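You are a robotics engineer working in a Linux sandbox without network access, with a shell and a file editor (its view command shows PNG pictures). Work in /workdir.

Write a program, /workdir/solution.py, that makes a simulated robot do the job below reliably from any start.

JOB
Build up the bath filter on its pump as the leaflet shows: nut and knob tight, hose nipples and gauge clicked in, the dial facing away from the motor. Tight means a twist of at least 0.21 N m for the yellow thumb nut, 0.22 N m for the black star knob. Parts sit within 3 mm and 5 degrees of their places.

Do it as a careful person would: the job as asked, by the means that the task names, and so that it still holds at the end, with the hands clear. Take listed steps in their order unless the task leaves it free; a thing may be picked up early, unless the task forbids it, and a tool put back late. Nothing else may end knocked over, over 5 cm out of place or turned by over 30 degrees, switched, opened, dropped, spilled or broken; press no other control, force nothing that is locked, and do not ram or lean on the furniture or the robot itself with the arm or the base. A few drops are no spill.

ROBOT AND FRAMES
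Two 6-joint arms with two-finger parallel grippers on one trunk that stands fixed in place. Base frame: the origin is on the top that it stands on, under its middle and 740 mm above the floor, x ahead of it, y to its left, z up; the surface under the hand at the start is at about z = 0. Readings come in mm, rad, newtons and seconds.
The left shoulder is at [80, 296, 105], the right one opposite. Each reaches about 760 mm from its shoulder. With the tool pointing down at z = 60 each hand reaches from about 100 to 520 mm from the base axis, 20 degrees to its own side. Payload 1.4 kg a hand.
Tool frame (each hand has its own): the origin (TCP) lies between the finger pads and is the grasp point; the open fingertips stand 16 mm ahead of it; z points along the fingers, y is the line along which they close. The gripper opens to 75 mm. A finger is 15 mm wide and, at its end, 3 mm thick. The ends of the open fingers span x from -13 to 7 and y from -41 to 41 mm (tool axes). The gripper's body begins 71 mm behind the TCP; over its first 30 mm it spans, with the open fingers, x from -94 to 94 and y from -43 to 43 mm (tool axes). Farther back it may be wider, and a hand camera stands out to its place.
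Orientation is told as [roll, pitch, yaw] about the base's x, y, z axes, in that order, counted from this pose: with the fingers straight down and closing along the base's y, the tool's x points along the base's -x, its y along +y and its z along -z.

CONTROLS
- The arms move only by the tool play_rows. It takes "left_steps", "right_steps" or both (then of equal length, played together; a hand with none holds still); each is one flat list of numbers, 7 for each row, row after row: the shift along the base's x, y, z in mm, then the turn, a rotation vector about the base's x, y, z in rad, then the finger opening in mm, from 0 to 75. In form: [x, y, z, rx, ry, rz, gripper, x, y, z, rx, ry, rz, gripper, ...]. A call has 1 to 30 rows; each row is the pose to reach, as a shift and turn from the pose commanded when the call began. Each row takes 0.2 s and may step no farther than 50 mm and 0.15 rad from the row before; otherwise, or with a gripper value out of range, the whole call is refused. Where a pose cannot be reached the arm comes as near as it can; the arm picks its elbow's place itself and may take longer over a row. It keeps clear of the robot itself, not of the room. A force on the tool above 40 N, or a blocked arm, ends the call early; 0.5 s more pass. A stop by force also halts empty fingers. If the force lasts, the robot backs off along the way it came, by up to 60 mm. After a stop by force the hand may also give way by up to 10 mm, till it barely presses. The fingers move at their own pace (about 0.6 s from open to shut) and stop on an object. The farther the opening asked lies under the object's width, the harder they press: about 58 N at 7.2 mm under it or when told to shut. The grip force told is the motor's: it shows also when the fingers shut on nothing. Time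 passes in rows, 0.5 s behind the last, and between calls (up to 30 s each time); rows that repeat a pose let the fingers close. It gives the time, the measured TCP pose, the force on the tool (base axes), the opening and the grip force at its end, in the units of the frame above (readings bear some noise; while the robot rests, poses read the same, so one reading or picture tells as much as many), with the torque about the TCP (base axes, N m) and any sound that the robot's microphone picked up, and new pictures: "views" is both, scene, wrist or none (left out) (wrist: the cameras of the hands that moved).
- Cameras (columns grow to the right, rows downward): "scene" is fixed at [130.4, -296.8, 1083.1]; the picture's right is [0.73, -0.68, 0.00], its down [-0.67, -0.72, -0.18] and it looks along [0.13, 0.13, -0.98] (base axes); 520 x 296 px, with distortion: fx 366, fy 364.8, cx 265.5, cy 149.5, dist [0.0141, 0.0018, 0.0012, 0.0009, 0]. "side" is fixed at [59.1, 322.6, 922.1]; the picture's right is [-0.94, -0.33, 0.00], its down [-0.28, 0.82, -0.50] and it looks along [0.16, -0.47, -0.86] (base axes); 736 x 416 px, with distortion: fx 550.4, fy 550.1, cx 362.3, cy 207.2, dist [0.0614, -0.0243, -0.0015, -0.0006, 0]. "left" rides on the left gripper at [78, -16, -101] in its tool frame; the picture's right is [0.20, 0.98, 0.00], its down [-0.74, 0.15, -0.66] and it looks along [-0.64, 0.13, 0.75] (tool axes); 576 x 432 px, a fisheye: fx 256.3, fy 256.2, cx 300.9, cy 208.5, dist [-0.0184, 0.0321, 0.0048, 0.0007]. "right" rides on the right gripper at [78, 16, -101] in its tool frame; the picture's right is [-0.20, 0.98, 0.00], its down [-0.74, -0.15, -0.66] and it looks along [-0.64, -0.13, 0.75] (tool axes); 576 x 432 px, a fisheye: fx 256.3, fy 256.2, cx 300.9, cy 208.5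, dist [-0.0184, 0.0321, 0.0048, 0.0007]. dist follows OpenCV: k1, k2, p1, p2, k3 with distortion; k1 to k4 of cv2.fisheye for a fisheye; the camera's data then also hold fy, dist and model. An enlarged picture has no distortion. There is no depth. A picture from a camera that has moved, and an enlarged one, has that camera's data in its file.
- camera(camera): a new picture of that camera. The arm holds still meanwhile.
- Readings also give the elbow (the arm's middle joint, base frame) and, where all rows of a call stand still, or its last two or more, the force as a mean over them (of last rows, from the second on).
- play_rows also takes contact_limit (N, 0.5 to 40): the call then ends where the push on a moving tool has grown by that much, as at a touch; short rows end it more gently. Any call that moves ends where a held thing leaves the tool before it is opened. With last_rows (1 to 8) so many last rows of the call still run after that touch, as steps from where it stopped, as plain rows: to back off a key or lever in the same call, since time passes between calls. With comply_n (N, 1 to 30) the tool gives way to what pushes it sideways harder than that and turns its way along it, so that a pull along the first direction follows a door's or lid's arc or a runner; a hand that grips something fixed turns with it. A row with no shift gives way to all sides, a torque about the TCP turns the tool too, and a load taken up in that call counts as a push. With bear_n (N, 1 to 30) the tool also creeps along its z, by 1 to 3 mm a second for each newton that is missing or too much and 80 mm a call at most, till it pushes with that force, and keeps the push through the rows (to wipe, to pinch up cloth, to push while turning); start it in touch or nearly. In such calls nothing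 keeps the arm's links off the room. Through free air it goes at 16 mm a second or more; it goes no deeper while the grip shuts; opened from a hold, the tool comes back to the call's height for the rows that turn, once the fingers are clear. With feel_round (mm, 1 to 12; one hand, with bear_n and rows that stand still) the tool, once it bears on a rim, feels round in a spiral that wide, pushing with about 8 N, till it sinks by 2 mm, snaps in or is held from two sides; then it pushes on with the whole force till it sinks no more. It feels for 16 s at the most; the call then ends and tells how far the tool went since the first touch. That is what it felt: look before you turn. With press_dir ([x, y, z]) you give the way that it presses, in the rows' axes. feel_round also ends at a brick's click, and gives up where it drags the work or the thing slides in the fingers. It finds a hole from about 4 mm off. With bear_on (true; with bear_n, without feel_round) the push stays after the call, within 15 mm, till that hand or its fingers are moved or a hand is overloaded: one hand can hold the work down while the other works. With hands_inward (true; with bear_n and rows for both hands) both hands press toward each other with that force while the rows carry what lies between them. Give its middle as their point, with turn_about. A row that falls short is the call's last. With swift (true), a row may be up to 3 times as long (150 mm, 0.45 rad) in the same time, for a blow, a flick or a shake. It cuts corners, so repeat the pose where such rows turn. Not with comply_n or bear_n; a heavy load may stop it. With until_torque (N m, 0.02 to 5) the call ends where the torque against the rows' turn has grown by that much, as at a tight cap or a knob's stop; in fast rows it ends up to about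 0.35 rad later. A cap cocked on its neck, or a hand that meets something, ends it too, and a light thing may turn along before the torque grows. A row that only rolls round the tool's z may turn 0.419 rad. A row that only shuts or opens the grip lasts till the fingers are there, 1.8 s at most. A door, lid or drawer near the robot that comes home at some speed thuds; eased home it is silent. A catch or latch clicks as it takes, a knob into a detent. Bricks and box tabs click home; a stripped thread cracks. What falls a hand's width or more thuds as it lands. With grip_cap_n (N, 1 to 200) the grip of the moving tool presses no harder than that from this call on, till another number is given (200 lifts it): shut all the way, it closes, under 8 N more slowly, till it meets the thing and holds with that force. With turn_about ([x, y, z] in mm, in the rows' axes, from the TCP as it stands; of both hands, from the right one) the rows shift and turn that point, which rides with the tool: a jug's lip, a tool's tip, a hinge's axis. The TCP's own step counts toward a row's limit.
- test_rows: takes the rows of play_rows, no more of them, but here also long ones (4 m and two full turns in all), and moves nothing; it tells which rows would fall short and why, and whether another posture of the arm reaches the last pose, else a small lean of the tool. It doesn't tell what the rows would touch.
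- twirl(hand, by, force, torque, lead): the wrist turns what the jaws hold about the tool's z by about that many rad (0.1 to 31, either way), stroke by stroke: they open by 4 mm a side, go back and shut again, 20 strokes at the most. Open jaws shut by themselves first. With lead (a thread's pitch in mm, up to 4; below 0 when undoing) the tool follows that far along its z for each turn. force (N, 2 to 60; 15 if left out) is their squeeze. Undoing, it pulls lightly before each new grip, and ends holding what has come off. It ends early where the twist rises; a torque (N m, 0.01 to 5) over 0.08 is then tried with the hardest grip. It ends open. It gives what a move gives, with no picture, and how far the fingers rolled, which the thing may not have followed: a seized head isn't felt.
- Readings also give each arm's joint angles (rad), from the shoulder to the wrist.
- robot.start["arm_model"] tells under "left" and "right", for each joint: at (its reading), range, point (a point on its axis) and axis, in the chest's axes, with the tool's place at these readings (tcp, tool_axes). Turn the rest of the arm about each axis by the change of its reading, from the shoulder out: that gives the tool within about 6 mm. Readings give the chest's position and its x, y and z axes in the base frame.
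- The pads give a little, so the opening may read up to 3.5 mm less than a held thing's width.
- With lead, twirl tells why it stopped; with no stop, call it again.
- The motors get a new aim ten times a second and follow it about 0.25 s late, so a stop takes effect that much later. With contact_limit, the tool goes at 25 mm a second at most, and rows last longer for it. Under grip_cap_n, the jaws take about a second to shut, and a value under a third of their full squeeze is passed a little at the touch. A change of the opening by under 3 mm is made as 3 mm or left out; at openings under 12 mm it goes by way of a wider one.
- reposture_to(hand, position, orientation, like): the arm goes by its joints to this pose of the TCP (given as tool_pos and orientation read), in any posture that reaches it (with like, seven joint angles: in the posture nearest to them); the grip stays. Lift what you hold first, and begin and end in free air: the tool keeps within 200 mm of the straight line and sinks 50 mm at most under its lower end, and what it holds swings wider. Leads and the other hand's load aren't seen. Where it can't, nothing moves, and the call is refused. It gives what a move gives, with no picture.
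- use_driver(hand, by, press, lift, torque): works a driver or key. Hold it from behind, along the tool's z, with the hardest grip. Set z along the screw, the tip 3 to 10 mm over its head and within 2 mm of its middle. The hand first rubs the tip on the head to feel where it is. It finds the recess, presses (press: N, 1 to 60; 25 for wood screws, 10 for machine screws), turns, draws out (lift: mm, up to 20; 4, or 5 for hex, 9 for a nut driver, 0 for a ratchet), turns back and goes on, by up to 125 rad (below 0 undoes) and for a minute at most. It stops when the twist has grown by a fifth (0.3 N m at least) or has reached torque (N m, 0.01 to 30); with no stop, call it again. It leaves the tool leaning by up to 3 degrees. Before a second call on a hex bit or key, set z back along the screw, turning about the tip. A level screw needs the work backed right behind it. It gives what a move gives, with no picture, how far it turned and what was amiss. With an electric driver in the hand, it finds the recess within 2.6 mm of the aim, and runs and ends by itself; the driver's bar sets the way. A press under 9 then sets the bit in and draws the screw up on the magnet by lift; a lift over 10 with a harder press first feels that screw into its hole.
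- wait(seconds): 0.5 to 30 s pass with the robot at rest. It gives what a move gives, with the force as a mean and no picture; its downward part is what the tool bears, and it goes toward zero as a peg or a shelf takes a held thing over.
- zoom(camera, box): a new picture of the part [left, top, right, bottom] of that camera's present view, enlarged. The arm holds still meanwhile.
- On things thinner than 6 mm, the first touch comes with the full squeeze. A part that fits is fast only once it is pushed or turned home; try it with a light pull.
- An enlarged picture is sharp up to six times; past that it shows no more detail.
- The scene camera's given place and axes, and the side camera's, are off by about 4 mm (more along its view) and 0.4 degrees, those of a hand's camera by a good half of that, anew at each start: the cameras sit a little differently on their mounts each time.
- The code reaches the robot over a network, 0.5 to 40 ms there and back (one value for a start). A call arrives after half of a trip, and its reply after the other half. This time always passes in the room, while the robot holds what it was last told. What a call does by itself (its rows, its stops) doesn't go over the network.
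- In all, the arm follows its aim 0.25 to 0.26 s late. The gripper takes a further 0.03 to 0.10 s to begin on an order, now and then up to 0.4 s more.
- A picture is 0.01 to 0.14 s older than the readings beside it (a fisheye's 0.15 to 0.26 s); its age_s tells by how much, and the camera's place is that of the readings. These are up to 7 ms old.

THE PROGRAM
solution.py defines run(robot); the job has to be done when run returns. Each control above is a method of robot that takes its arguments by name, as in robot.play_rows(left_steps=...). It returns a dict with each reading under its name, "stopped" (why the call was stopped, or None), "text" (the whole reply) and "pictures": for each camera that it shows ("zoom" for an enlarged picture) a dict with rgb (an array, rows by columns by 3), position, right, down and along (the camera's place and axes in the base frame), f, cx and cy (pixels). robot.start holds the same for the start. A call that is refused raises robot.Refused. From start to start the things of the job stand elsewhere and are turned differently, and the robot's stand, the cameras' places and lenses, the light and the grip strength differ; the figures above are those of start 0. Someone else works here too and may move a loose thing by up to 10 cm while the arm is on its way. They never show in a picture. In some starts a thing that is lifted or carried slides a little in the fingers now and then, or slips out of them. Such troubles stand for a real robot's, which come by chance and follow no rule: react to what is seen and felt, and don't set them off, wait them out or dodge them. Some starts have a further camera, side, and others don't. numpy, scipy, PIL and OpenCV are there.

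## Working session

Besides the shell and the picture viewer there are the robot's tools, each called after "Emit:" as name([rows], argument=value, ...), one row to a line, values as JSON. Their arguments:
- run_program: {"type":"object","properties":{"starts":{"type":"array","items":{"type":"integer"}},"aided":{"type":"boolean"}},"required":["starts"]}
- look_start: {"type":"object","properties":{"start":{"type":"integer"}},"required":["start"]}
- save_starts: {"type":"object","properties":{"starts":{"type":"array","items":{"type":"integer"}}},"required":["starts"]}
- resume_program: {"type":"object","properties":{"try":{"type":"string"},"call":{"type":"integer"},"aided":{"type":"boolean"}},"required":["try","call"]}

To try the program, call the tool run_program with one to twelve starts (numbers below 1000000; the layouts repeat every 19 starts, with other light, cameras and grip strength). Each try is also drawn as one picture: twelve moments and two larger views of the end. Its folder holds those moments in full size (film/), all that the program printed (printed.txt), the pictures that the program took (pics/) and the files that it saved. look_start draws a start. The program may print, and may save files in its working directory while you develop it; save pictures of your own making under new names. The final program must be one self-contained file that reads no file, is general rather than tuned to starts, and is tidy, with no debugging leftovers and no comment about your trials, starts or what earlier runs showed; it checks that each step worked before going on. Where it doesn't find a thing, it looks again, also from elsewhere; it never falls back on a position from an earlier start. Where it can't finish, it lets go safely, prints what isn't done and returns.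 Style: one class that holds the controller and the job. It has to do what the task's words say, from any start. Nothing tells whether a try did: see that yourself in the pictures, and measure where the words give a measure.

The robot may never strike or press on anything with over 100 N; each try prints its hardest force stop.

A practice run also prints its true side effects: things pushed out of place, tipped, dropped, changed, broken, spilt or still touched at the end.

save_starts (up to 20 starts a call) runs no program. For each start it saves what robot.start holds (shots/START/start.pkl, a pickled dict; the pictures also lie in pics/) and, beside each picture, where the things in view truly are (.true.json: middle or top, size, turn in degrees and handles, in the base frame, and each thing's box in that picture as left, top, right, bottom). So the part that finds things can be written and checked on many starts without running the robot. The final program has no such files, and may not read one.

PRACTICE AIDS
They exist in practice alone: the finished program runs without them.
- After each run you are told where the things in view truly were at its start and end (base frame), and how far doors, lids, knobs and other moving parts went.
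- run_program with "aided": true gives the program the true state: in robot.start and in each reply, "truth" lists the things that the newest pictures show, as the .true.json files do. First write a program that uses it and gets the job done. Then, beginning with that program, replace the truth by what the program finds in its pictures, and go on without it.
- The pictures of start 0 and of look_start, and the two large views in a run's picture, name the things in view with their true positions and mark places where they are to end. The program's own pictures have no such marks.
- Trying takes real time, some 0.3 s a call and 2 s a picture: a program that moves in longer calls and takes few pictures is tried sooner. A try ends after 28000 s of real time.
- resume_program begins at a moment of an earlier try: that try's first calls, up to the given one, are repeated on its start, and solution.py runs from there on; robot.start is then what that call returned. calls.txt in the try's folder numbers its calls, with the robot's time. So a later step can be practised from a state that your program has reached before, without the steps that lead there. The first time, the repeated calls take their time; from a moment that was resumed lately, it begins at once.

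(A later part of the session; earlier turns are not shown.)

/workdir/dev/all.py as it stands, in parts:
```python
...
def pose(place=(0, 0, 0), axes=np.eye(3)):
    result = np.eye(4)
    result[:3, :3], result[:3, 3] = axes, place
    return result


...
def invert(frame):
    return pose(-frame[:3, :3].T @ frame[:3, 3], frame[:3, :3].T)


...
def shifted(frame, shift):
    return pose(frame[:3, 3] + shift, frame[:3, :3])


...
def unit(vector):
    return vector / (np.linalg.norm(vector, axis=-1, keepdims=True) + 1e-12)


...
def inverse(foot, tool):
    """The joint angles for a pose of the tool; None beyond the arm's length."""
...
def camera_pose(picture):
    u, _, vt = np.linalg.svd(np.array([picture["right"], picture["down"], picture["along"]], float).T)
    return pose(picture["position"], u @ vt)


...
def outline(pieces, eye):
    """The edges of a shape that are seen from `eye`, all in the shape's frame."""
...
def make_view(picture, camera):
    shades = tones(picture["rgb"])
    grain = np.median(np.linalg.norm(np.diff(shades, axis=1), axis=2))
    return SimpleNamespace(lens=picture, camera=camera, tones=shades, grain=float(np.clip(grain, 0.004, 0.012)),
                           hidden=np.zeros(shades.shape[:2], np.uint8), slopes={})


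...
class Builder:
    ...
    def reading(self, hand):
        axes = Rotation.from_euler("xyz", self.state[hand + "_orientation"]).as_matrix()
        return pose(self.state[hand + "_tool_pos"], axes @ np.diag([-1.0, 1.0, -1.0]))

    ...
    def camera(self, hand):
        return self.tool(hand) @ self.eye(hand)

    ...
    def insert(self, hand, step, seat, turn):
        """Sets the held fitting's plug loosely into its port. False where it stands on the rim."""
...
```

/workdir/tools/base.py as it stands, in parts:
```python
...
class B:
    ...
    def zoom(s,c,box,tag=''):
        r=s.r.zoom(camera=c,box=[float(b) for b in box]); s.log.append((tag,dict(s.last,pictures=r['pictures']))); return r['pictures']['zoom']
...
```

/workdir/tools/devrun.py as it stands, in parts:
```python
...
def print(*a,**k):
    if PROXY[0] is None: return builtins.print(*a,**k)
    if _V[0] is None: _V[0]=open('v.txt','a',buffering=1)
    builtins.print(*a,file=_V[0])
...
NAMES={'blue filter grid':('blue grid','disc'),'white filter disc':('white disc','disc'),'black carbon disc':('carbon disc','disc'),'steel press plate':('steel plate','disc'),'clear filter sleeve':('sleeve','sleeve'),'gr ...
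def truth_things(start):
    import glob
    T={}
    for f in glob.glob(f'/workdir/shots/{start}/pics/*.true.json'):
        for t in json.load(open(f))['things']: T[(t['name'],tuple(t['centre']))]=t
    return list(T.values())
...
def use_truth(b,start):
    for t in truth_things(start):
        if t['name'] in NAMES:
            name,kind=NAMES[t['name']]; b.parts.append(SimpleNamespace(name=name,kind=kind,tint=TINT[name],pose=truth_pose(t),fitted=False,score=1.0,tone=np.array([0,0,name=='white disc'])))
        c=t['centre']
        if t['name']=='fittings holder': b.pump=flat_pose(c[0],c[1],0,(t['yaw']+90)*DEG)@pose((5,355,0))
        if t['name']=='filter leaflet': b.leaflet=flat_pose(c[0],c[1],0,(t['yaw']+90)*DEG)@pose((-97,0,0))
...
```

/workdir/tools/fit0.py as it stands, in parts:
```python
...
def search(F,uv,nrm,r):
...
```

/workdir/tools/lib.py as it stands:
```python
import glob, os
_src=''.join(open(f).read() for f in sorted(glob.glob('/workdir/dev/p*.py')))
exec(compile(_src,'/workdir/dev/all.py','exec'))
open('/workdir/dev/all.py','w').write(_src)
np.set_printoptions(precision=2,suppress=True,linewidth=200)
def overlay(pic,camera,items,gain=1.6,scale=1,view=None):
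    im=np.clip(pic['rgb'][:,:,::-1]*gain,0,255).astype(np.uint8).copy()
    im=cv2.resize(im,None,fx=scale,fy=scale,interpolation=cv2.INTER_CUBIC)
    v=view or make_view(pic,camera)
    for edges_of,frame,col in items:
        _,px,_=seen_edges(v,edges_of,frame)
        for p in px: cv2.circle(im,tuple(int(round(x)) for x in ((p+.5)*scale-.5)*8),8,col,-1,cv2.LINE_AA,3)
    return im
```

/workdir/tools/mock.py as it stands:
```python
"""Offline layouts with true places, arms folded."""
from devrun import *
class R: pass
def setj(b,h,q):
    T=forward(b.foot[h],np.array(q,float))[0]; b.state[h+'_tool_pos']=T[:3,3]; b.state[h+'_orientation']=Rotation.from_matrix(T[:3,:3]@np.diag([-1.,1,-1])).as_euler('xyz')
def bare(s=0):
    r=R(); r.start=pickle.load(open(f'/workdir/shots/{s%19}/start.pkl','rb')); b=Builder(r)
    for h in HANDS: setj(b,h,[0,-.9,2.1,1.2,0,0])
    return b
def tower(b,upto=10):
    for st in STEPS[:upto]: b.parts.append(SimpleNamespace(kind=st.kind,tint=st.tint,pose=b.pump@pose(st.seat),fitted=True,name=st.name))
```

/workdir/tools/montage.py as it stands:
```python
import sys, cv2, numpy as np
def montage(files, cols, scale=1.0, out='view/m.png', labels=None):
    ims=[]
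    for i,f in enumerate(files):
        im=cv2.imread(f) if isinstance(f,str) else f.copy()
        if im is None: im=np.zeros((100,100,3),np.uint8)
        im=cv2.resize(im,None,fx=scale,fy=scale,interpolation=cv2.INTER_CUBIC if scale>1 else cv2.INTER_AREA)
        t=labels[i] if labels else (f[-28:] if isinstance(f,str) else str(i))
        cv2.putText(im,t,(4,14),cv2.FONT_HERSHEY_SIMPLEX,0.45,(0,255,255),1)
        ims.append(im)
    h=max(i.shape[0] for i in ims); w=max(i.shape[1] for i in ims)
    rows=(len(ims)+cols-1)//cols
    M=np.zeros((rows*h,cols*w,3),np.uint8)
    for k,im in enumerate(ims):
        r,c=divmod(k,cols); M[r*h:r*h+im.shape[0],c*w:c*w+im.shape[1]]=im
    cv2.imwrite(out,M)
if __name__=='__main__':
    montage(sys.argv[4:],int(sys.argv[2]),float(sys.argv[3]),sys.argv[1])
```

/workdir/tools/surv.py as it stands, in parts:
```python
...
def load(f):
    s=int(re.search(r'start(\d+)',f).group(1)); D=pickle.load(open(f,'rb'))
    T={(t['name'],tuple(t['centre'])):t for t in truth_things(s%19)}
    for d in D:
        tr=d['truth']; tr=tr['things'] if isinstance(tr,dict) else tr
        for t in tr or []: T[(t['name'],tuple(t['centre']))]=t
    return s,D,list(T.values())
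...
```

Emit:
run_program(starts=[11,14,16])

```text
start 11: the program ran to its end; ended at 303 s after 263 calls; force stops 0; side effects: none; picture: runs/022_start11/film.png
truly, at the start (base frame, mm): blue filter grid middle [228.0, 17.0, 4.0], turned 136.0 degrees; white filter disc middle [50.0, 98.0, 4.0], turned 112.0 degrees; blue filter grid middle [147.0, -133.0, 4.0], turned -163.0 degrees; black carbon disc middle [361.0, 108.0, 4.0], turned 137.0 degrees; blue filter grid middle [223.0, 107.0, 4.0], turned -160.0 degrees; steel press plate middle [325.0, -11.0, 4.0], turned -67.0 degrees; clear filter sleeve middle [374.0, -386.0, 40.0], turned -19.0 degrees; grey filter lid middle [198.0, -347.0, 7.0], turned 61.0 degrees; yellow thumb nut middle [180.0, -63.0, 7.0], turned 163.0 degrees; black star knob middle [195.0, -429.0, 15.0], turned 127.0 degrees; red hose nipple middle [374.0, -277.0, 9.0], turned -22.0 degrees; blue hose nipple middle [307.0, -451.0, 9.0], turned 168.0 degrees; pressure gauge middle [477.0, -414.0, 10.0], turned -132.0 degrees; filter leaflet middle [545.0, -111.0, 133.0], turned -99.0 degrees; fittings holder middle [278.0, -555.0, 12.0], turned -90.0 degrees; green lens middle [328.0, -713.0, 23.0], turned -90.0 degrees
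truly, at the end (base frame, mm): blue filter grid middle [284.0, -201.0, 60.0], turned 98.0 degrees; white filter disc middle [284.0, -201.0, 68.0], turned -46.0 degrees; blue filter grid middle [283.0, -201.0, 76.0], turned 172.0 degrees; black carbon disc middle [335.0, 92.0, 4.0], turned 128.0 degrees; blue filter grid middle [223.0, 107.0, 4.0], turned -160.0 degrees; steel press plate middle [325.0, -11.0, 4.0], turned -67.0 degrees; clear filter sleeve middle [374.0, -386.0, 40.0], turned -19.0 degrees; grey filter lid middle [198.0, -347.0, 7.0], turned 61.0 degrees; yellow thumb nut middle [180.0, -63.0, 7.0], turned 163.0 degrees; black star knob middle [195.0, -429.0, 15.0], turned 127.0 degrees; red hose nipple middle [374.0, -277.0, 9.0], turned -22.0 degrees; blue hose nipple middle [307.0, -451.0, 9.0], turned 168.0 degrees; pressure gauge middle [477.0, -414.0, 10.0], turned -132.0 degrees; filter leaflet middle [545.0, -111.0, 133.0], turned -99.0 degrees
carbon disc: the disc is not where it was
carbon disc: the disc is not where it was
carbon disc: the disc is not held
carbon disc: the disc is not held
carbon disc: no arm can get to the place of the carbon disc
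carbon disc: there is no clear way for the right arm
Not done: carbon disc, third blue grid, steel plate, thumb nut, sleeve, lid, star knob, gauge, blue nipple, red nipple (there is no clear way for the right arm)
The right arm is not put away: there is no clear way for the right arm
left: 10 real 735 s

start 14: the program ran to its end; ended at 438 s after 345 calls; force stops 0; side effects: none; picture: runs/022_start14/film.png
truly, at the start (base frame, mm): blue filter grid middle [134.0, 142.0, 4.0], turned -180.0 degrees; white filter disc middle [382.0, 89.0, 4.0], turned -81.0 degrees; blue filter grid middle [231.0, 44.0, 4.0], turned 98.0 degrees; black carbon disc middle [479.0, 172.0, 4.0], turned 64.0 degrees; blue filter grid middle [307.0, 109.0, 4.0], turned 158.0 degrees; steel press plate middle [209.0, -93.0, 4.0], turned -72.0 degrees; clear filter sleeve middle [197.0, -240.0, 40.0], turned -174.0 degrees; grey filter lid middle [353.0, -314.0, 7.0], turned 43.0 degrees; yellow thumb nut middle [174.0, -169.0, 7.0], turned -84.0 degrees; black star knob middle [296.0, -423.0, 15.0], turned 114.0 degrees; red hose nipple middle [126.0, -375.0, 9.0], turned 144.0 degrees; blue hose nipple middle [137.0, -441.0, 9.0], turned 70.0 degrees; pressure gauge middle [418.0, -475.0, 10.0], turned -120.0 degrees; filter leaflet middle [543.0, -189.0, 133.0], turned -90.0 degrees; fittings holder middle [278.0, -555.0, 12.0], turned -90.0 degrees; green lens middle [328.0, -713.0, 23.0], turned -90.0 degrees
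truly, at the end (base frame, mm): blue filter grid middle [284.0, -200.0, 60.0], turned 128.0 degrees; white filter disc middle [382.0, 89.0, 4.0], turned -81.0 degrees; blue filter grid middle [231.0, 44.0, 4.0], turned 98.0 degrees; black carbon disc middle [479.0, 172.0, 4.0], turned 64.0 degrees; blue filter grid middle [307.0, 109.0, 4.0], turned 158.0 degrees; steel press plate middle [209.0, -93.0, 4.0], turned -72.0 degrees; clear filter sleeve middle [197.0, -240.0, 40.0], turned -174.0 degrees; grey filter lid middle [353.0, -314.0, 7.0], turned 43.0 degrees; yellow thumb nut middle [174.0, -169.0, 7.0], turned -84.0 degrees; black star knob middle [296.0, -423.0, 15.0], turned 114.0 degrees; red hose nipple middle [126.0, -375.0, 9.0], turned 144.0 degrees; blue hose nipple middle [137.0, -441.0, 9.0], turned 70.0 degrees; pressure gauge middle [418.0, -475.0, 10.0], turned -120.0 degrees; fittings holder middle [278.0, -555.0, 12.0], turned -90.0 degrees; filter leaflet middle [543.0, -189.0, 133.0], turned -90.0 degrees
white disc: the disc is not where it was
white disc: the disc is not where it was
white disc: the disc is not where it was
white disc: the white disc is not to be seen
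white disc: the white disc is not to be seen
white disc: the white disc is not to be seen
Not done: white disc, second blue grid, carbon disc, third blue grid, steel plate, thumb nut, sleeve, lid, star knob, gauge, blue nipple, red nipple (the white disc is not to be seen)
left: 12 real 1030 s

start 16: the program ran to its end; ended at 270 s after 224 calls; force stops 0; side effects: none; picture: runs/022_start16/film.png
truly, at the start (base frame, mm): blue filter grid middle [215.0, 567.0, 4.0], turned 163.0 degrees; white filter disc middle [355.0, 393.0, 4.0], turned -85.0 degrees; blue filter grid middle [323.0, 470.0, 4.0], turned -26.0 degrees; black carbon disc middle [218.0, 278.0, 4.0], turned -144.0 degrees; blue filter grid middle [348.0, 223.0, 4.0], turned 118.0 degrees; steel press plate middle [-33.0, 350.0, 4.0], turned -148.0 degrees; clear filter sleeve middle [105.0, 161.0, 40.0], turned 81.0 degrees; grey filter lid middle [252.0, -85.0, 7.0], turned -58.0 degrees; yellow thumb nut middle [22.0, 166.0, 7.0], turned 103.0 degrees; black star knob middle [78.0, -41.0, 15.0], turned -14.0 degrees; red hose nipple middle [146.0, 49.0, 9.0], turned -88.0 degrees; blue hose nipple middle [322.0, 26.0, 9.0], turned -17.0 degrees; pressure gauge middle [359.0, -157.0, 10.0], turned -109.0 degrees; filter leaflet middle [513.0, 187.0, 133.0], turned -88.0 degrees; green lens middle [278.0, -363.0, 23.0], turned -90.0 degrees; green lens middle [278.0, -447.0, 23.0], turned -90.0 degrees
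truly, at the end (base frame, mm): blue filter grid middle [234.0, 150.0, 60.0], turned 71.0 degrees; white filter disc middle [233.0, 150.0, 68.0], turned -149.0 degrees; blue filter grid middle [233.0, 150.0, 76.0], turned -89.0 degrees; black carbon disc middle [233.0, 150.0, 84.0], turned -98.0 degrees; blue filter grid middle [349.0, 300.0, 4.0], turned 149.0 degrees; steel press plate middle [-33.0, 350.0, 4.0], turned -148.0 degrees; clear filter sleeve middle [105.0, 161.0, 40.0], turned 81.0 degrees; grey filter lid middle [252.0, -85.0, 7.0], turned -58.0 degrees; yellow thumb nut middle [22.0, 166.0, 7.0], turned 103.0 degrees; black star knob middle [78.0, -41.0, 15.0], turned -14.0 degrees; red hose nipple middle [146.0, 49.0, 9.0], turned -88.0 degrees; blue hose nipple middle [322.0, 26.0, 9.0], turned -17.0 degrees; pressure gauge middle [359.0, -157.0, 10.0], turned -109.0 degrees; green lens middle [278.0, -363.0, 23.0], turned -90.0 degrees; spectacle frame middle [197.0, -405.0, 24.0], turned -90.0 degrees; fittings holder middle [228.0, -205.0, 12.0], turned -90.0 degrees
third blue grid: no arm can get to the place of the third blue grid
/workdir/dev/all.py", line 1745, in do
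    self.recover()
    ~~~~~~~~~~~~^^
  File "/workdir/tools/devrun.py", line 96, in g
    r=f(self,*a,**k)
  File "/workdir/dev/all.py", line 1727, in recover
    self.note(self.overview())
    ~~~~~~~~~^^^^^^^^^^^^^^^^^
  File "/workdir/tools/devrun.py", line 108, in logged_note
    _note(self,view); inventory(self) if self.pump is not None else None
    ~~~~~^^^^^^^^^^^
  File "/workdir/dev/all.py", line 1396, in note
    colour_maps(view)
    ~~~~~~~~~~~^^^^^^
  File "/workdir/dev/all.py", line 714, in colour_maps
    seen = sample(view.tones, near)
  File "/workdir/dev/all.py", line 205, in sample
    values = cv2.remap(image, grid[..., 0], grid[..., 1], cv2.INTER_LINEAR, borderMode=cv2.BORDER_REPLICATE)
cv2.error: OpenCV(4.12.0) /io/opencv/modules/imgproc/src/imgwarp.cpp:1703: error: (-215:Assertion failed) !_map1.empty() in function 'remap'


left: 9 real 653 s
```

```bash
cd /workdir; grep -n -A28 "checkpoint.*carbon" runs/022_start11/v.txt | cut -c1-170 | head -50; echo; grep -A22 "checkpoint.*white" runs/022_start14/v.txt | cut -c1-170; echo; grep -B12 -A12 "checkpoint.*third" runs/022_start16/v.txt | cut -c1-170; tail -2 runs/022_start16/v.txt | cut -c1-200
```

```text
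74:== checkpoint 160 t=192.4 carbon disc
75-PLAN carbon disc [360.14 102.49] right lean 23 cost 4.0  (0.2s)
76-   [162] fit44 see_loose disc step [-6.02 -4.62 -0.38] [-0.01  0.02  2.2 ] sup 0.22 n 221 sur 0.8
77-!! carbon disc: the disc is not where it was
78-pump [ 280.04 -203.66] 0 leaflet True
79-parts blue nipple 302,-455 1.05 h-15 | light disc 323,-16 0.98 | blue disc 223,102 0.98 | yellow nut 177,-66 0.97 | red nipple 370,-282 0.96 h70 | light lid 193,-349 0
80-  [180] t=202 recover -> None
81-PLAN carbon disc [360.74 102.68] right lean 23 cost 4.0  (0.4s)
82-   [182] fit45 see_loose disc step [-12.09 -13.4    0.22] [ 0.01 -0.01 -0.05] sup 0.09 n 223 sur 1.5
83-!! carbon disc: the disc is not where it was
84-pump [ 280.04 -203.66] 0 leaflet True
85-parts blue nipple 303,-455 1.06 h-15 | light disc 323,-16 0.98 | blue disc 223,102 0.98 | yellow nut 177,-66 0.97 | dark gauge 472,-420 0.97 h-45 | red nipple 370,-282
86-  [200] t=223 recover -> None
87-PLAN carbon disc [319.04  56.51] right lean 23 cost 4.0  (0.3s)
88-   [202] fit46 see_loose disc step [-5.83 -1.53 -0.29] [-0.02  0.04  5.11] sup 0.35 n 220 sur 0.9
89-   [206] fit47 see_loose disc step [-1.33 -0.16 -0.34] [-0.03  0.04  4.76] sup 0.45 n 219 sur 0.9
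90-!! carbon disc: the disc is not held
91-pump [ 280.14 -203.77] -1 leaflet True
92-parts blue nipple 303,-453 1.04 h-15 | yellow nut 178,-67 0.98 | light disc 323,-17 0.98 | blue disc 225,99 0.98 | red nipple 370,-281 0.98 h70 | light lid 194,-348 0.
93-  [229] t=254 recover -> None
94-PLAN carbon disc [323.51  66.92] right lean 31 cost 4.3  (0.3s)
95-   [231] fit48 see_loose disc step [-5.66  1.08 -0.34] [-0.03  0.04 -5.56] sup 0.37 n 219 sur 0.9
96-   [235] fit49 see_loose disc step [-0.72 -1.   -0.4 ] [ 0.    0.02 -2.14] sup 0.33 n 212 sur 0.8
97-!! carbon disc: the disc is not held
98-pump [ 280.21 -203.77] -1 leaflet True
99-parts blue nipple 302,-438 1.04 h-15 | red nipple 364,-276 1.02 h70 | yellow nut 186,-78 0.98 | blue disc 228,78 0.98 | light disc 321,-31 0.97 | light lid 199,-339 0.
100-  [256] t=282 recover -> None
101-PLAN carbon disc [330.93  62.32] right lean 31 cost 12.3  (0.2s)
102-   [258] fit50 see_loose disc step [-2.08 19.08  0.02] [ 0.01 -0.01  0.03] sup 0.32 n 219 sur 1.6

== checkpoint 78 t=86.5 white disc
PLAN white disc [374.44  88.89] right lean 31 cost 2.6  (0.2s)
   [81] fit17 see_loose disc step [-13.99  -7.82  -0.59] [-0.04  0.02  4.69] sup 0.20 n 213 sur 1.6
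!! white disc: the disc is not where it was
pump [ 271.04 -200.59] 0 leaflet True
parts blue nipple 123,-441 1.08 h165 | red nipple 112,-375 1.02 h-120 | light disc 198,-92 0.99 | blue disc 221,44 0.98 | blue disc 297,108 0.98 | yellow nut 163,-169 0.9
  [95] t=96 recover -> None
PLAN white disc [373.31  89.12] right lean 31 cost 2.6  (0.4s)
   [98] fit18 see_loose disc step [-10.    -7.88  -0.25] [-0.02  0.    1.66] sup 0.17 n 217 sur 1.1
!! white disc: the disc is not where it was
pump [ 271.04 -200.59] 0 leaflet True
parts blue nipple 123,-441 1.08 h165 | red nipple 112,-375 1.02 h-120 | light disc 198,-92 0.99 | blue disc 221,44 0.98 | blue disc 297,108 0.98 | yellow nut 163,-169 0.9
  [113] t=118 recover -> None
PLAN white disc [373.31  89.12] right lean 31 cost 2.6  (0.3s)
   [116] fit19 see_loose disc step [-12.79  -8.26  -0.16] [-0.03  0.02  0.05] sup 0.13 n 215 sur 1.3
!! white disc: the disc is not where it was
pump [ 271.04 -200.59] 0 leaflet True
parts blue nipple 123,-441 1.08 h165 | red nipple 112,-375 1.02 h-120 | light disc 198,-92 0.99 | blue disc 221,44 0.98 | blue disc 297,108 0.98 | yellow nut 163,-169 0.9
  [130] t=138 recover -> None
pump [ 271.04 -200.59] 0 leaflet True
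parts blue nipple 123,-441 1.08 h165 | red nipple 112,-375 1.02 h-120 | light disc 198,-92 0.99 | blue disc 221,44 0.98 | blue disc 297,108 0.98 | yellow nut 163,-169 0.9
pump [ 271.04 -200.59] 0 leaflet True
parts blue nipple 123,-441 1.08 h165 | red nipple 112,-375 1.02 h-120 | light disc 198,-92 0.99 | blue disc 221,44 0.98 | blue disc 297,108 0.98 | yellow nut 163,-169 0.9

   [170] fit48 see_pump  step [-0.41 -0.37 -0.14] [-0.08  0.07 -0.18] sup 1.00 n 252 sur 1.6
   [171] fit49 see_load disc step [-0.52  0.18  0.69] [-0.03  0.1   0.01] sup 0.93 n 163 sur 1.3
   [171] fit50 see_load disc step [-0.62  0.2   0.83] [-0.03  0.04  0.01] sup 0.93 n 163 sur 0.6
   [175] fit51 see_pump  step [ 0.26 -0.04 -0.52] [-0.1   0.05  0.  ] sup 1.00 n 252 sur 1.1
   [176] fit52 see_load disc step [-0.54  0.12  0.71] [-0.11  0.05  0.04] sup 0.94 n 163 sur 1.4
   [176] fit53 see_load disc step [-0.64  0.15  0.86] [-0.11 -0.02  0.05] sup 0.94 n 163 sur 0.6
  [176] t=219 aim -> 0.87
  [177] t=224 lower -> True
   [180] fit54 see_pump  step [ 0.62 -0.08 -1.19] [ 0.01 -0.05 -0.02] sup 1.00 n 250 sur 1.9
   [181] fit55 see_standing disc step [-0.04  0.31  0.33] [-0.2  -0.06  0.  ] sup 0.79 n 230 sur 0.6
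   [181] fit56 see_standing disc step [0.12 0.66 1.  ] [0.07 0.26 0.  ] sup 0.34 n 230 sur 1.2
  [181] t=227 see_standing -> 0.33
== checkpoint 181 t=226.7 third blue grid
PLAN third blue grid [343.46 223.37] left lean 23 cost 4.4  (0.3s)
   [184] fit57 see_loose disc step [-1.55  0.66 -0.34] [ 0.17 -0.16 -7.79] sup 0.91 n 218 sur 1.7
   [188] fit58 see_loose disc step [ 0.05 -0.29 -0.55] [ 0.   -0.07  7.31] sup 0.94 n 219 sur 1.2
  [188] t=236 pick -> False
PLAN third blue grid [341.6  223.79] left lean 30 cost 11.0 via [340. 300.] (4.2s)
   [190] fit59 see_loose disc step [-1.24 -1.43 -0.26] [ 0.07 -0.01  8.63] sup 0.95 n 222 sur 1.2
   [194] fit60 see_loose disc step [ 0.55  1.05 -0.13] [ 0.01 -0.01 -3.  ] sup 0.95 n 214 sur 0.7
  [199] t=254 pick -> True
  [204] t=262 put_down -> None
PLAN third blue grid [340. 300.] left lean 31 cost 2.5  (0.3s)
   [206] fit61 see_loose disc step [-0.01  0.2  -0.37] [0.12 0.11 6.45] sup 0.91 n 220 sur 1.5
   [210] fit62 see_loose disc step [ 0.21 -0.83 -0.42] [ 0.1   0.09 -3.38] sup 0.93 n 207 sur 1.2
errors R [0. 0. 0. 0. 0. 0. 0. 0. 0.] [0. 0. 0.] [0. 0. 0.]
!! left: 9 real 653 s
```

```bash
cd /workdir; python3 tools/montage.py view/m.png 4 0.7 runs/022_start11/f04{4,5,6,7,8}.jpg runs/022_start14/f01{7,8,9}.jpg; grep -A14 "^   \[210\] fit62" runs/022_start16/v.txt | cut -c1-170; grep "parts\|pump \[" runs/022_start16/v.txt | head -8; grep "PLAN\|see_loose" runs/022_start14/v.txt | head -5; grep -m1 parts runs/022_start14/v.txt
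```

```text
   [210] fit62 see_loose disc step [ 0.21 -0.83 -0.42] [ 0.1   0.09 -3.38] sup 0.93 n 207 sur 1.2
  [210] t=267 pick -> False
!! third blue grid: no arm can get to the place of the third blue grid
!! /workdir/dev/all.py", line 1745, in do
    self.recover()
    ~~~~~~~~~~~~^^
  File "/workdir/tools/devrun.py", line 96, in g
    r=f(self,*a,**k)
  File "/workdir/dev/all.py", line 1727, in recover
    self.note(self.overview())
    ~~~~~~~~~^^^^^^^^^^^^^^^^^
  File "/workdir/tools/devrun.py", line 108, in logged_note
    _note(self,view); inventory(self) if self.pump is not None else None
    ~~~~~^^^^^^^^^^^
  File "/workdir/dev/all.py", line 1396, in note
pump [241.53 149.05] 1 leaflet True
parts blue nipple 332,25 1.02 h79 | light disc -24,347 0.98 | blue disc 356,222 0.98 | dark gauge 369,-158 0.98 h-20 | light lid 262,-87 0.98 | yellow nut 29,162 0.97 | blue disc 221,565 0.97 | light disc 364,392 0.95 | red nipple 156,47 0.94 h175 | dark disc 226,277 0.86 | dark knob 87,-44 0.83 | clear sleeve 113,157 0.68 | dark knob 591,-279 0.44
pump [241.53 149.05] 1 leaflet True
parts blue nipple 332,25 1.01 h79 | dark gauge 369,-158 1.00 h-20 | light disc -24,347 0.98 | blue disc 356,222 0.98 | light lid 262,-87 0.98 | yellow nut 29,162 0.97 | blue disc 221,565 0.97 | light disc 364,392 0.95 | red nipple 156,47 0.94 h175 | dark disc 226,277 0.87 | dark knob 87,-44 0.83 | clear sleeve 113,157 0.69 | dark knob -162,525 0.54 | dark knob -165,490 0.46 | dark knob 233,335 0.42 | dark knob 239,-280 0.42
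pump [241.53 149.05] 1 leaflet True
parts blue nipple 332,25 1.01 h79 | dark gauge 369,-158 1.00 h-20 | light disc -24,347 0.98 | light disc 364,392 0.98 | light lid 262,-87 0.98 | blue disc 356,222 0.98 | yellow nut 29,162 0.97 | blue disc 221,565 0.97 | blue disc 329,469 0.96 | red nipple 156,47 0.95 h175 | dark disc 226,277 0.87 | dark knob 87,-44 0.82 | clear sleeve 113,157 0.70
PLAN first blue grid [139.21 159.31] right lean 31 cost 2.5  (0.5s)
   [51] fit4 see_loose disc step [1.49 1.82 9.12] [ 1.11  0.07 10.46] sup 0.90 n 220 sur 2.9
   [55] fit5 see_loose disc step [-1.48  0.17 -0.03] [0.09 0.09 3.01] sup 0.93 n 211 sur 0.8
PLAN white disc [374.44  88.89] right lean 31 cost 2.6  (0.2s)
   [81] fit17 see_loose disc step [-13.99  -7.82  -0.59] [-0.04  0.02  4.69] sup 0.20 n 213 sur 1.6
parts blue nipple 141,-424 1.06 h165 | red nipple 130,-358 1.00 h-120 | light disc 215,-77 0.99 | light disc 389,105 0.98 | blue disc 237,59 0.98 | blue disc 312,125 0.97 | blue disc 139,159 0.97 | yellow nut 179,-154 0.97 | dark disc 486,189 0.93 | dark gauge 418,-459 0.86 h-30 | dark knob 300,-407 0.80 | dark knob 391,405 0.59 | clear sleeve 200,-224 0.55
```

View /workdir/view/m.png

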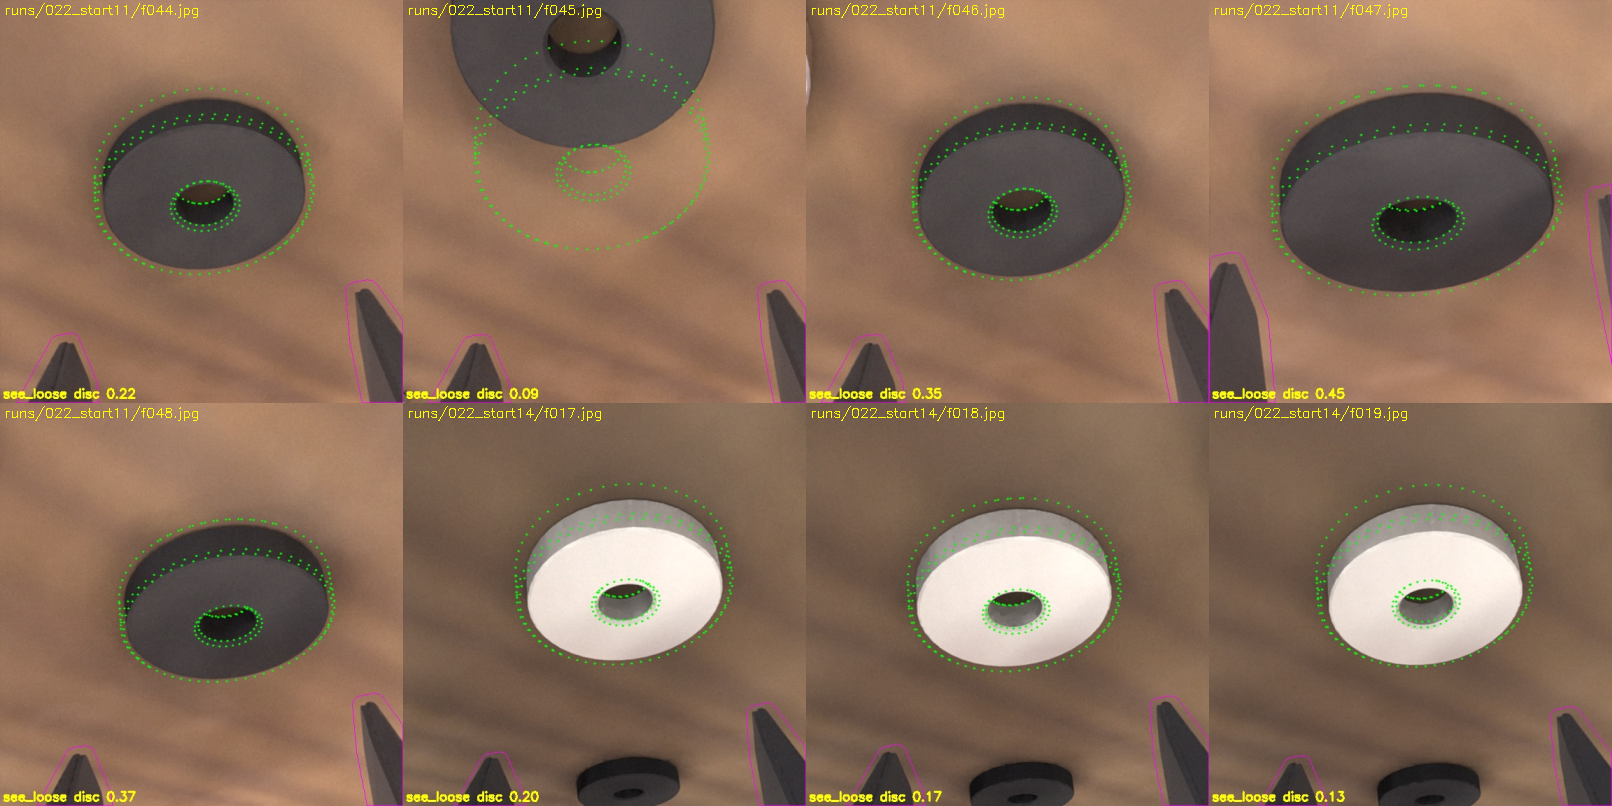

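```bash
cd /workdir; cat > /tmp/g1.py <<'E'
import sys,glob,re; sys.path.insert(0,'/workdir/tools')
from devrun import *
for r in sys.argv[1:]:
    print(r)
    for f in sorted(glob.glob(f'/workdir/runs/{r}/cp*.pkl'),key=lambda f:int(re.search(r'cp(\d+)',f).group(1))):
        d=pickle.load(open(f,'rb'))['b']; e=d['errors']; P=d['doubt']; o=15 if np.abs(e[15:30]).sum()>np.abs(e[:15]).sum() else 0
        print(f.split('/')[-1],np.degrees(e[o:o+9]),e[o+9:o+12],'sd',np.degrees(np.sqrt(np.diag(P)[o:o+6])),'asym %.1e'%np.abs(P-P.T).max(),d['pump'][:2,3])
E
python3 /tmp/g1.py 022_start11 022_start14 022_start16; grep -h "errors" runs/022_start1{1,6}/v.txt; grep see_loose runs/022_start1{1,6}/v.txt | cut -c18-120 | head -22
```

```text
022_start11
cp53.pkl [0. 0. 0. 0. 0. 0. 0. 0. 0.] [0. 0. 0.] sd [1.26 1.26 1.26 1.26 1.26 1.26] asym 0.0e+00 [ 288.43 -202.73]
cp83.pkl [-0.66 -0.2   0.19  1.24  0.77 -0.63  0.13 -0.01  0.05] [ 3.78 -0.75 -1.43] sd [0.33 0.36 0.53 0.25 0.17 0.37] asym 1.2e-14 [ 280.77 -203.78]
cp131.pkl [-1.2   0.9  -0.17 -0.76 -0.7   1.8  -0.01  0.03  0.49] [ 4.55  0.6  -1.23] sd [0.15 0.51 0.55 0.23 0.16 0.33] asym 1.4e-14 [ 280.34 -203.18]
cp160.pkl [-1.25  0.95 -0.21 -0.76 -0.7   1.78 -0.01  0.02  0.48] [ 4.52  0.59 -1.23] sd [0.14 0.5  0.54 0.23 0.16 0.33] asym 1.4e-14 [ 280.04 -203.66]
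022_start14
cp42.pkl [0. 0. 0. 0. 0. 0. 0. 0. 0.] [0. 0. 0.] sd [1.26 1.26 1.26 1.26 1.26 1.26] asym 0.0e+00 [ 287.82 -184.37]
cp78.pkl [-1.01 -0.4   0.51  2.93 -1.41  1.92  0.16  0.03  0.17] [-3.05  0.26  3.97] sd [0.26 0.29 0.53 0.21 0.13 0.34] asym 3.3e-15 [ 271.04 -200.59]
022_start16
cp42.pkl [0. 0. 0. 0. 0. 0. 0. 0. 0.] [0. 0. 0.] sd [1.26 1.26 1.26 1.26 1.26 1.26] asym 0.0e+00 [241.53 149.05]
cp78.pkl [-0.11  0.28 -0.21  1.31  0.75  1.95  0.03  0.02  0.27] [ 2.31 -2.43  2.67] sd [0.37 0.4  0.53 0.3  0.19 0.38] asym 3.3e-15 [228.52 149.42]
cp125.pkl [-0.03  0.23 -0.13  1.36  0.82  1.95 -0.01  0.02  0.24] [ 2.3  -2.38  2.65] sd [0.2  0.24 0.5  0.25 0.18 0.33] asym 3.3e-15 [228.06 149.65]
cp151.pkl [-0.03  0.3  -0.22  1.49  0.83  1.96 -0.01  0.02  0.23] [ 2.5  -2.38  2.79] sd [0.19 0.22 0.49 0.25 0.17 0.32] asym 3.2e-15 [227.89 149.88]
cp181.pkl [ 0.05  0.21 -0.19  1.35  0.99  2.02 -0.    0.02  0.42] [ 2.45 -2.72  2.82] sd [0.17 0.2  0.45 0.17 0.11 0.3 ] asym 3.1e-15 [227.77 149.9 ]
errors L [-1.24  1.05 -0.25 -0.74 -0.69  1.86 -0.01  0.01  0.45] [ 4.49  0.63 -1.23] [-0.26  0.08 -0.14]
errors R [-0.53 -0.4   0.32  1.15  0.95 -0.44  0.15 -0.02  0.15] [ 3.52 -0.66 -1.47] [-0.11 -0.14  0.03]
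errors L [ 0.05  0.14 -0.26  1.47  1.    2.01 -0.    0.03  0.39] [ 2.56 -2.67  2.9 ] [ 0.01 -0.25  0.11]
errors R [0. 0. 0. 0. 0. 0. 0. 0. 0.] [0. 0. 0.] [0. 0. 0.]
v.txt:   [62] fit4 see_loose disc step [-2.68  3.51  3.36] [0.79 0.04 5.58] sup 0.89 n 219 sur 3.0
v.txt:   [66] fit5 see_loose disc step [-1.13  0.49  0.14] [0.22 0.17 2.13] sup 0.96 n 207 sur 1.5
v.txt:   [93] fit18 see_loose disc step [-6.43  1.51  2.4 ] [0.1  0.42 0.43] sup 0.82 n 226 sur 1.7
v.txt:   [96] fit19 see_loose disc step [-0.68 -0.04  0.03] [0.07 0.16 0.06] sup 0.86 n 228 sur 0.7
v.txt:   [109] fit20 see_loose disc step [1.25 3.88 1.44] [0.41 0.27 3.5 ] sup 0.91 n 219 sur 2.8
v.txt:   [113] fit21 see_loose disc step [ 0.69 -0.64  0.12] [0.22 0.3  0.4 ] sup 0.95 n 209 sur 2.3
v.txt:   [133] fit31 see_loose disc step [-1.96  2.   -0.87] [-0.02  0.25 -2.96] sup 0.87 n 220 sur 1.9
v.txt:   [137] fit32 see_loose disc step [ 0.05  0.47 -1.01] [-0.01  0.24  3.5 ] sup 0.93 n 210 sur 2.0
v.txt:   [139] fit33 see_loose disc step [-1.76  4.01  1.85] [ 0.03 -0.05  3.84] sup 0.70 n 218 sur 2.5
v.txt:   [143] fit34 see_loose disc step [-1.56 -0.1   0.6 ] [0.34 0.15 0.7 ] sup 0.96 n 219 sur 2.5
v.txt:   [162] fit44 see_loose disc step [-6.02 -4.62 -0.38] [-0.01  0.02  2.2 ] sup 0.22 n 221 sur 0.8
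v.txt:   [182] fit45 see_loose disc step [-12.09 -13.4    0.22] [ 0.01 -0.01 -0.05] sup 0.09 n 223 sur 
v.txt:   [202] fit46 see_loose disc step [-5.83 -1.53 -0.29] [-0.02  0.04  5.11] sup 0.35 n 220 sur 0.9
v.txt:   [206] fit47 see_loose disc step [-1.33 -0.16 -0.34] [-0.03  0.04  4.76] sup 0.45 n 219 sur 0.9
v.txt:   [231] fit48 see_loose disc step [-5.66  1.08 -0.34] [-0.03  0.04 -5.56] sup 0.37 n 219 sur 0.9
v.txt:   [235] fit49 see_loose disc step [-0.72 -1.   -0.4 ] [ 0.    0.02 -2.14] sup 0.33 n 212 sur 0.8
v.txt:   [258] fit50 see_loose disc step [-2.08 19.08  0.02] [ 0.01 -0.01  0.03] sup 0.32 n 219 sur 1.6
v.txt:   [262] fit51 see_loose disc step [-2.68  1.63 -0.37] [-0.04 -0.   -0.01] sup 0.33 n 209 sur 1.5
v.txt:   [52] fit4 see_loose disc step [-0.73  0.24  0.79] [0.47 0.44 2.09] sup 0.89 n 219 sur 3.2
v.txt:   [56] fit5 see_loose disc step [-0.97  0.31  0.27] [0.29 0.39 2.11] sup 0.96 n 207 sur 2.6
v.txt:   [81] fit17 see_loose disc step [-6.06  0.43 -0.86] [ 0.2   0.23 -4.82] sup 0.86 n 219 sur 2.2
v.txt:   [84] fit18 see_loose disc step [ 0.55  0.54 -0.78] [ 0.22  0.19 -3.41] sup 0.95 n 207 sur 2.1
```

```bash
cd /workdir; ls runs/022_start11/pics | sed -n '60,64p'; cat > /tmp/g2.py <<'E'
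import sys,glob,re; sys.path.insert(0,'/workdir/tools')
from mock import *
from PIL import Image
def views(r):
    L=pickle.load(open(f'/workdir/runs/{r}/log.pkl','rb')); log={n:(name,k,rep) for n,name,k,rep in L['log']}
    for i,f in enumerate(L['fits']):
        g=glob.glob(f'/workdir/runs/{r}/pics/{f["n"]:03d}_zoom*.png')
        if not g: continue
        pic=dict(f['lens'],rgb=np.array(Image.open(g[0]).convert('RGB')))
        v=make_view(pic,f['camera']); v.hidden=np.unpackbits(f['hidden'])[:v.hidden.size].reshape(v.hidden.shape)
        v.hand=log[f['n']][1]['camera']
        yield i,f,v,log[f['n']][2]
if __name__=='__main__':
  out={}
  for r in sys.argv[1:]:
    s=int(r.split('start')[1]); b=bare(s); use_truth(b,s); obs=[]
    T=[np.array(t['centre'],float) for t in truth_things(s) if t['name'] in NAMES]
    for i,f,v,rep in views(r):
        if f['who'] not in('see_loose','see_pump'): continue
        b.state.update(rep); h=v.hand; q=inverse(b.foot[h],b.reading(h)); eye=b.reading(h)@b.mount[h]
        zoomrel=invert(eye)@camera_pose(f['lens'])
        if f['who']=='see_loose':
            g=max((fit(v,lambda e:outline(SHAPES['disc'],e),shifted(f['pose'],dz*unit(f['pose'][:3,3]-v.camera[:3,3])),np.diag([6,6,6,.02,.02,.001])**2,search=5,reach=3) for dz in(0,6,12)),key=lambda g:g.support)
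            if g.support<0.7: continue
        else:
            g=fit(v,b.pump_edges,f['pose'],np.diag([6,6,6,.03,.03,.03])**2)
        inc=zoomrel@invert(v.camera)@g.pose
        obs.append(dict(i=i,who=f['who'],h=h,q=q,inc=inc,sup=g.support,est=g.pose[:3,3],raw=eye@inc))
        if f['who']=='see_loose' : print(r,i,h[0],'sup %.2f'%g.support,'free fit',g.pose[:3,3],np.degrees(g.pose[:2,2]),'raw',(eye@inc)[:3,3],'q',q)
    out[r]=obs
  pickle.dump(out,open('/tmp/obs.pkl','wb'))
E
export OMP_NUM_THREADS=1 OPENBLAS_NUM_THREADS=1; python3 /tmp/g2.py 022_start11 022_start14 022_start16
```

```text
032_zoom.png
033_zoom.json
033_zoom.png
034_zoom.json
034_zoom.png
022_start11 51 r sup 0.87 free fit [333.75  86.26  -5.  ] [ 0.4  -0.03] raw [334.61 101.16   7.21] q [ 0.  -0.9  2.1  1.2 -0.   0. ]
```

```bash
cd /workdir; python3 - <<'E'
s=open('/tmp/g2.py').read()
s=s.replace("""    for i,f in enumerate(L['fits']):
        g=glob.glob(f'/workdir/runs/{r}/pics/{f["n"]:03d}_zoom*.png')""","""    idx={n:k+1 for k,n in enumerate([n for n,name,_,_ in L['log'] if name in('zoom','camera')])}
    for i,f in enumerate(L['fits']):
        g=glob.glob(f'/workdir/runs/{r}/pics/{idx.get(f["n"],999):03d}_zoom*.png')""")
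open('/tmp/g2.py','w').write(s)
open('/workdir/tools/replay.py','w').write(s[:s.index("if __name__")])
E
export OMP_NUM_THREADS=1 OPENBLAS_NUM_THREADS=1; python3 /tmp/g2.py 022_start11 022_start14 022_start16 | cut -c5-
```

```text
(no output)
```

```bash
cd /workdir; ls runs/022_start11/pics | wc -l; ls runs/022_start11/pics | head -8 | xargs; ls runs/022_start11/pics | tail -4 | xargs; python3 - <<'E'
import pickle,json
L=pickle.load(open('runs/022_start11/log.pkl','rb'))
z=[n for n,name,k,_ in L['log'] if name in('zoom','camera')]; print(len(z),z[48:56],[f['n'] for f in L['fits'][:5]])
print(L['fits'][0]['lens']); print(open('runs/022_start11/pics/034_zoom.json').read()[:500])
E
```

```text
320
000_left.json 000_left.png 000_right.json 000_right.png 000_scene.json 000_scene.png 000_side.json 000_side.png
286_zoom.json 286_zoom.png 291_zoom.json 291_zoom.png
156 [55, 56, 58, 60, 62, 66, 72, 73] [55, 56, 58, 60, 62]
{'position': array([ 151.3, -275.2,  267.3]), 'right': array([-0.4017,  0.9118,  0.0848]), 'down': array([0.4058, 0.0944, 0.9091]), 'along': array([ 0.821 ,  0.3995, -0.408 ]), 'f': 527.5, 'cx': 292.8, 'cy': 297.0, 'age_s': 0.217}
{"position": [126.4, -217.4, 1111.8], "right": [0.6082, -0.7938, 0.0], "down": [-0.7891, -0.6046, -0.1083], "along": [0.086, 0.0659, -0.9941], "f": 890.8, "cx": 213.0, "cy": -165.4, "age_s": 0.078}
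```

```bash
cd /workdir; python3 - <<'E'
s=open('/tmp/g2.py').read()
a=s.index("    idx={"); b=s.index("        if not g: continue")
s=s[:a]+"""    key=lambda d:(tuple(np.round(d['position'],1)),d['cx'],d['cy'],d['f'])
    idx={key(json.load(open(j))):j[:-4]+'png' for j in glob.glob(f'/workdir/runs/{r}/pics/*zoom.json')}
    for i,f in enumerate(L['fits']):
        g=[idx[key(f['lens'])]] if key(f['lens']) in idx else []
"""+s[b:]
open('/tmp/g2.py','w').write(s)
open('/workdir/tools/replay.py','w').write(s[:s.index("if __name__")])
E
export OMP_NUM_THREADS=1 OPENBLAS_NUM_THREADS=1; python3 /tmp/g2.py 022_start11 022_start14 022_start16 | cut -c5-
```

```text
start11 4 r sup 0.88 free fit [224.58  17.93   3.3 ] [ 0.27 -1.06] raw [225.18  30.22   6.57] q [ 0.  -0.9  2.1  1.2 -0.   0. ]
start11 5 r sup 0.95 free fit [224.99  17.42   0.01] [ 0.43 -0.48] raw [224.14  30.38   6.74] q [ 0.  -0.9  2.1  1.2 -0.   0. ]
start11 18 l sup 0.80 free fit [46.25 96.84  2.51] [ 0.85 -0.15] raw [51.95 95.75  1.89] q [ 0.  -0.9  2.1  1.2 -0.   0. ]
start11 19 l sup 0.86 free fit [45.79 97.45  0.26] [ 0.43 -0.14] raw [51.56 95.75  1.72] q [ 0.  -0.9  2.1  1.2 -0.   0. ]
start11 20 r sup 0.93 free fit [101.17 124.02   1.41] [ 0.79 -0.68] raw [ 93.95 135.91  11.12] q [ 0.  -0.9  2.1  1.2 -0.   0. ]
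start11 21 r sup 0.94 free fit [101.76 122.84   0.39] [ 0.79 -0.47] raw [ 94.92 135.05  11.29] q [ 0.  -0.9  2.1  1.2 -0.   0. ]
start11 31 r sup 0.92 free fit [222.35 106.65  -2.52] [ 0.72 -0.02] raw [220.01 121.23   8.97] q [ 0.  -0.9  2.1  1.2 -0.   0. ]
start11 32 r sup 0.95 free fit [222.14 106.47  -2.37] [ 0.71 -0.07] raw [219.86 120.45   8.86] q [ 0.  -0.9  2.1  1.2 -0.   0. ]
start11 33 r sup 0.93 free fit [ 143.57 -132.03    2.56] [ 0.27 -0.72] raw [ 144.24 -120.47    4.1 ] q [ 0.  -0.9  2.1  1.2 -0.   0. ]
start11 34 r sup 0.96 free fit [ 142.58 -131.87    2.17] [ 0.37 -0.73] raw [ 143.31 -120.52    3.82] q [ 0.  -0.9  2.1  1.2 -0.   0. ]
start11 44 r sup 0.89 free fit [360.41 103.6   -8.31] [0.86 0.32] raw [362.14 119.62   6.01] q [ 0.  -0.9  2.1  1.2 -0.   0. ]
start11 46 r sup 0.87 free fit [317.44  58.96  -5.63] [0.73 0.17] raw [319.11  74.31   4.9 ] q [ 0.  -0.9  2.1  1.2 -0.   0. ]
start11 47 r sup 0.84 free fit [316.67  59.25  -4.92] [0.69 0.14] raw [318.24  73.98   5.47] q [ 0.  -0.9  2.1  1.2 -0.   0. ]
start11 48 r sup 0.87 free fit [322.59  72.65  -4.88] [0.61 0.1 ] raw [323.63  87.87   6.6 ] q [ 0.  -0.9  2.1  1.2 -0.   0. ]
start11 49 r sup 0.88 free fit [322.84  72.34  -4.68] [0.62 0.14] raw [323.8   87.07   6.67] q [ 0.  -0.9  2.1  1.2 -0.   0. ]
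start11 50 r sup 0.88 free fit [333.75  89.34  -5.08] [0.6  0.16] raw [334.75 104.49   7.19] q [ 0.  -0.9  2.1  1.2 -0.   0. ]
start11 51 r sup 0.89 free fit [332.92  89.56  -5.05] [0.63 0.12] raw [333.75 104.45   7.3 ] q [ 0.  -0.9  2.1  1.2 -0.   0. ]
start14 4 r sup 0.89 free fit [120.38 145.48   8.84] [ 0.33 -1.16] raw [123.29 159.35  18.39] q [ 0.  -0.9  2.1  1.2 -0.   0. ]
start14 5 r sup 0.94 free fit [119.58 145.13  -0.4 ] [ 0.37 -0.12] raw [121.32 158.84  18.19] q [ 0.  -0.9  2.1  1.2 -0.   0. ]
start14 17 r sup 0.89 free fit [368.04  88.5   -8.67] [0.73 0.32] raw [377.43 101.75  12.9 ] q [ 0.  -0.9  2.1  1.2 -0.   0. ]
start14 18 r sup 0.91 free fit [370.1   87.36  -7.56] [0.69 0.32] raw [379.44 100.73  14.17] q [ 0.  -0.9  2.1  1.2 -0.   0. ]
start14 19 r sup 0.90 free fit [368.43  88.58  -7.98] [0.73 0.37] raw [377.96 101.86  13.59] q [ 0.  -0.9  2.1  1.2 -0.   0. ]
start16 4 l sup 0.91 free fit [206.17 568.     0.75] [ 1.14 -0.87] raw [208.13 575.63   7.04] q [ 0.  -0.9  2.1  1.2 -0.   0. ]
start16 5 l sup 0.96 free fit [206.75 567.86   0.15] [ 0.92 -0.59] raw [207.11 575.73   7.22] q [ 0.  -0.9  2.1  1.2 -0.   0. ]
start16 17 l sup 0.92 free fit [347.93 393.08  -1.94] [ 0.49 -0.56] raw [354.1  399.08   5.27] q [ 0.  -0.9  2.1  1.2 -0.   0. ]
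start16 18 l sup 0.95 free fit [347.83 393.09  -1.67] [ 0.45 -0.55] raw [353.31 399.31   5.32] q [ 0.  -0.9  2.1  1.2 -0.   0. ]
start16 19 l sup 0.91 free fit [347.93 392.7   -1.24] [ 0.47 -0.58] raw [354.67 399.79   4.02] q [ 0.  -0.9  2.1  1.2 -0.   0. ]
start16 20 l sup 0.93 free fit [348.31 391.91  -1.3 ] [ 0.37 -0.65] raw [354.34 398.6    3.91] q [ 0.  -0.9  2.1  1.2 -0.   0. ]
start16 21 l sup 0.95 free fit [430.7  510.99  -0.18] [ 0.27 -0.76] raw [435.4  518.48   6.88] q [ 0.  -0.9  2.1  1.2 -0.   0. ]
start16 22 l sup 0.96 free fit [430.76 510.68  -1.28] [ 0.39 -0.66] raw [435.11 517.96   5.93] q [ 0.  -0.9  2.1  1.2 -0.   0. ]
start16 32 l sup 0.94 free fit [315.15 470.27  -0.98] [ 0.53 -0.58] raw [319.56 477.9    5.51] q [ 0.  -0.9  2.1  1.2 -0.   0. ]
start16 33 l sup 0.97 free fit [315.13 469.92  -0.75] [ 0.55 -0.54] raw [319.   477.46   5.75] q [ 0.  -0.9  2.1  1.2 -0.   0. ]
start16 43 l sup 0.90 free fit [212.1  277.87  -1.04] [ 0.65 -0.08] raw [220.54 280.87   2.08] q [ 0.  -0.9  2.1  1.2 -0.   0. ]
start16 44 l sup 0.90 free fit [213.01 277.82  -0.89] [ 0.28 -0.01] raw [220.38 280.77   2.25] q [ 0.  -0.9  2.1  1.2 -0.   0. ]
start16 57 l sup 0.95 free fit [342.9  222.28  -2.09] [-0.38 -0.38] raw [351.76 224.03   1.89] q [ 0.  -0.9  2.1  1.2 -0.   0. ]
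start16 58 l sup 0.96 free fit [342.66 222.11  -2.15] [-0.23 -0.3 ] raw [351.44 223.67   1.82] q [ 0.  -0.9  2.1  1.2 -0.   0. ]
start16 59 l sup 0.94 free fit [342.56 221.48  -2.7 ] [-0.26 -0.37] raw [352.22 223.5    3.26] q [ 0.  -0.9  2.1  1.2 -0.   0. ]
start16 60 l sup 0.95 free fit [343.   222.65  -2.33] [-0.2 -0.2] raw [351.97 224.71   3.64] q [ 0.  -0.9  2.1  1.2 -0.   0. ]
start16 61 l sup 0.92 free fit [341.15 300.4   -1.21] [ 0.28 -0.25] raw [349.8  304.52   5.19] q [ 0.  -0.9  2.1  1.2 -0.   0. ]
start16 62 l sup 0.96 free fit [341.03 299.49  -1.21] [ 0.23 -0.3 ] raw [349.02 303.7    5.16] q [ 0.  -0.9  2.1  1.2 -0.   0. ]
```

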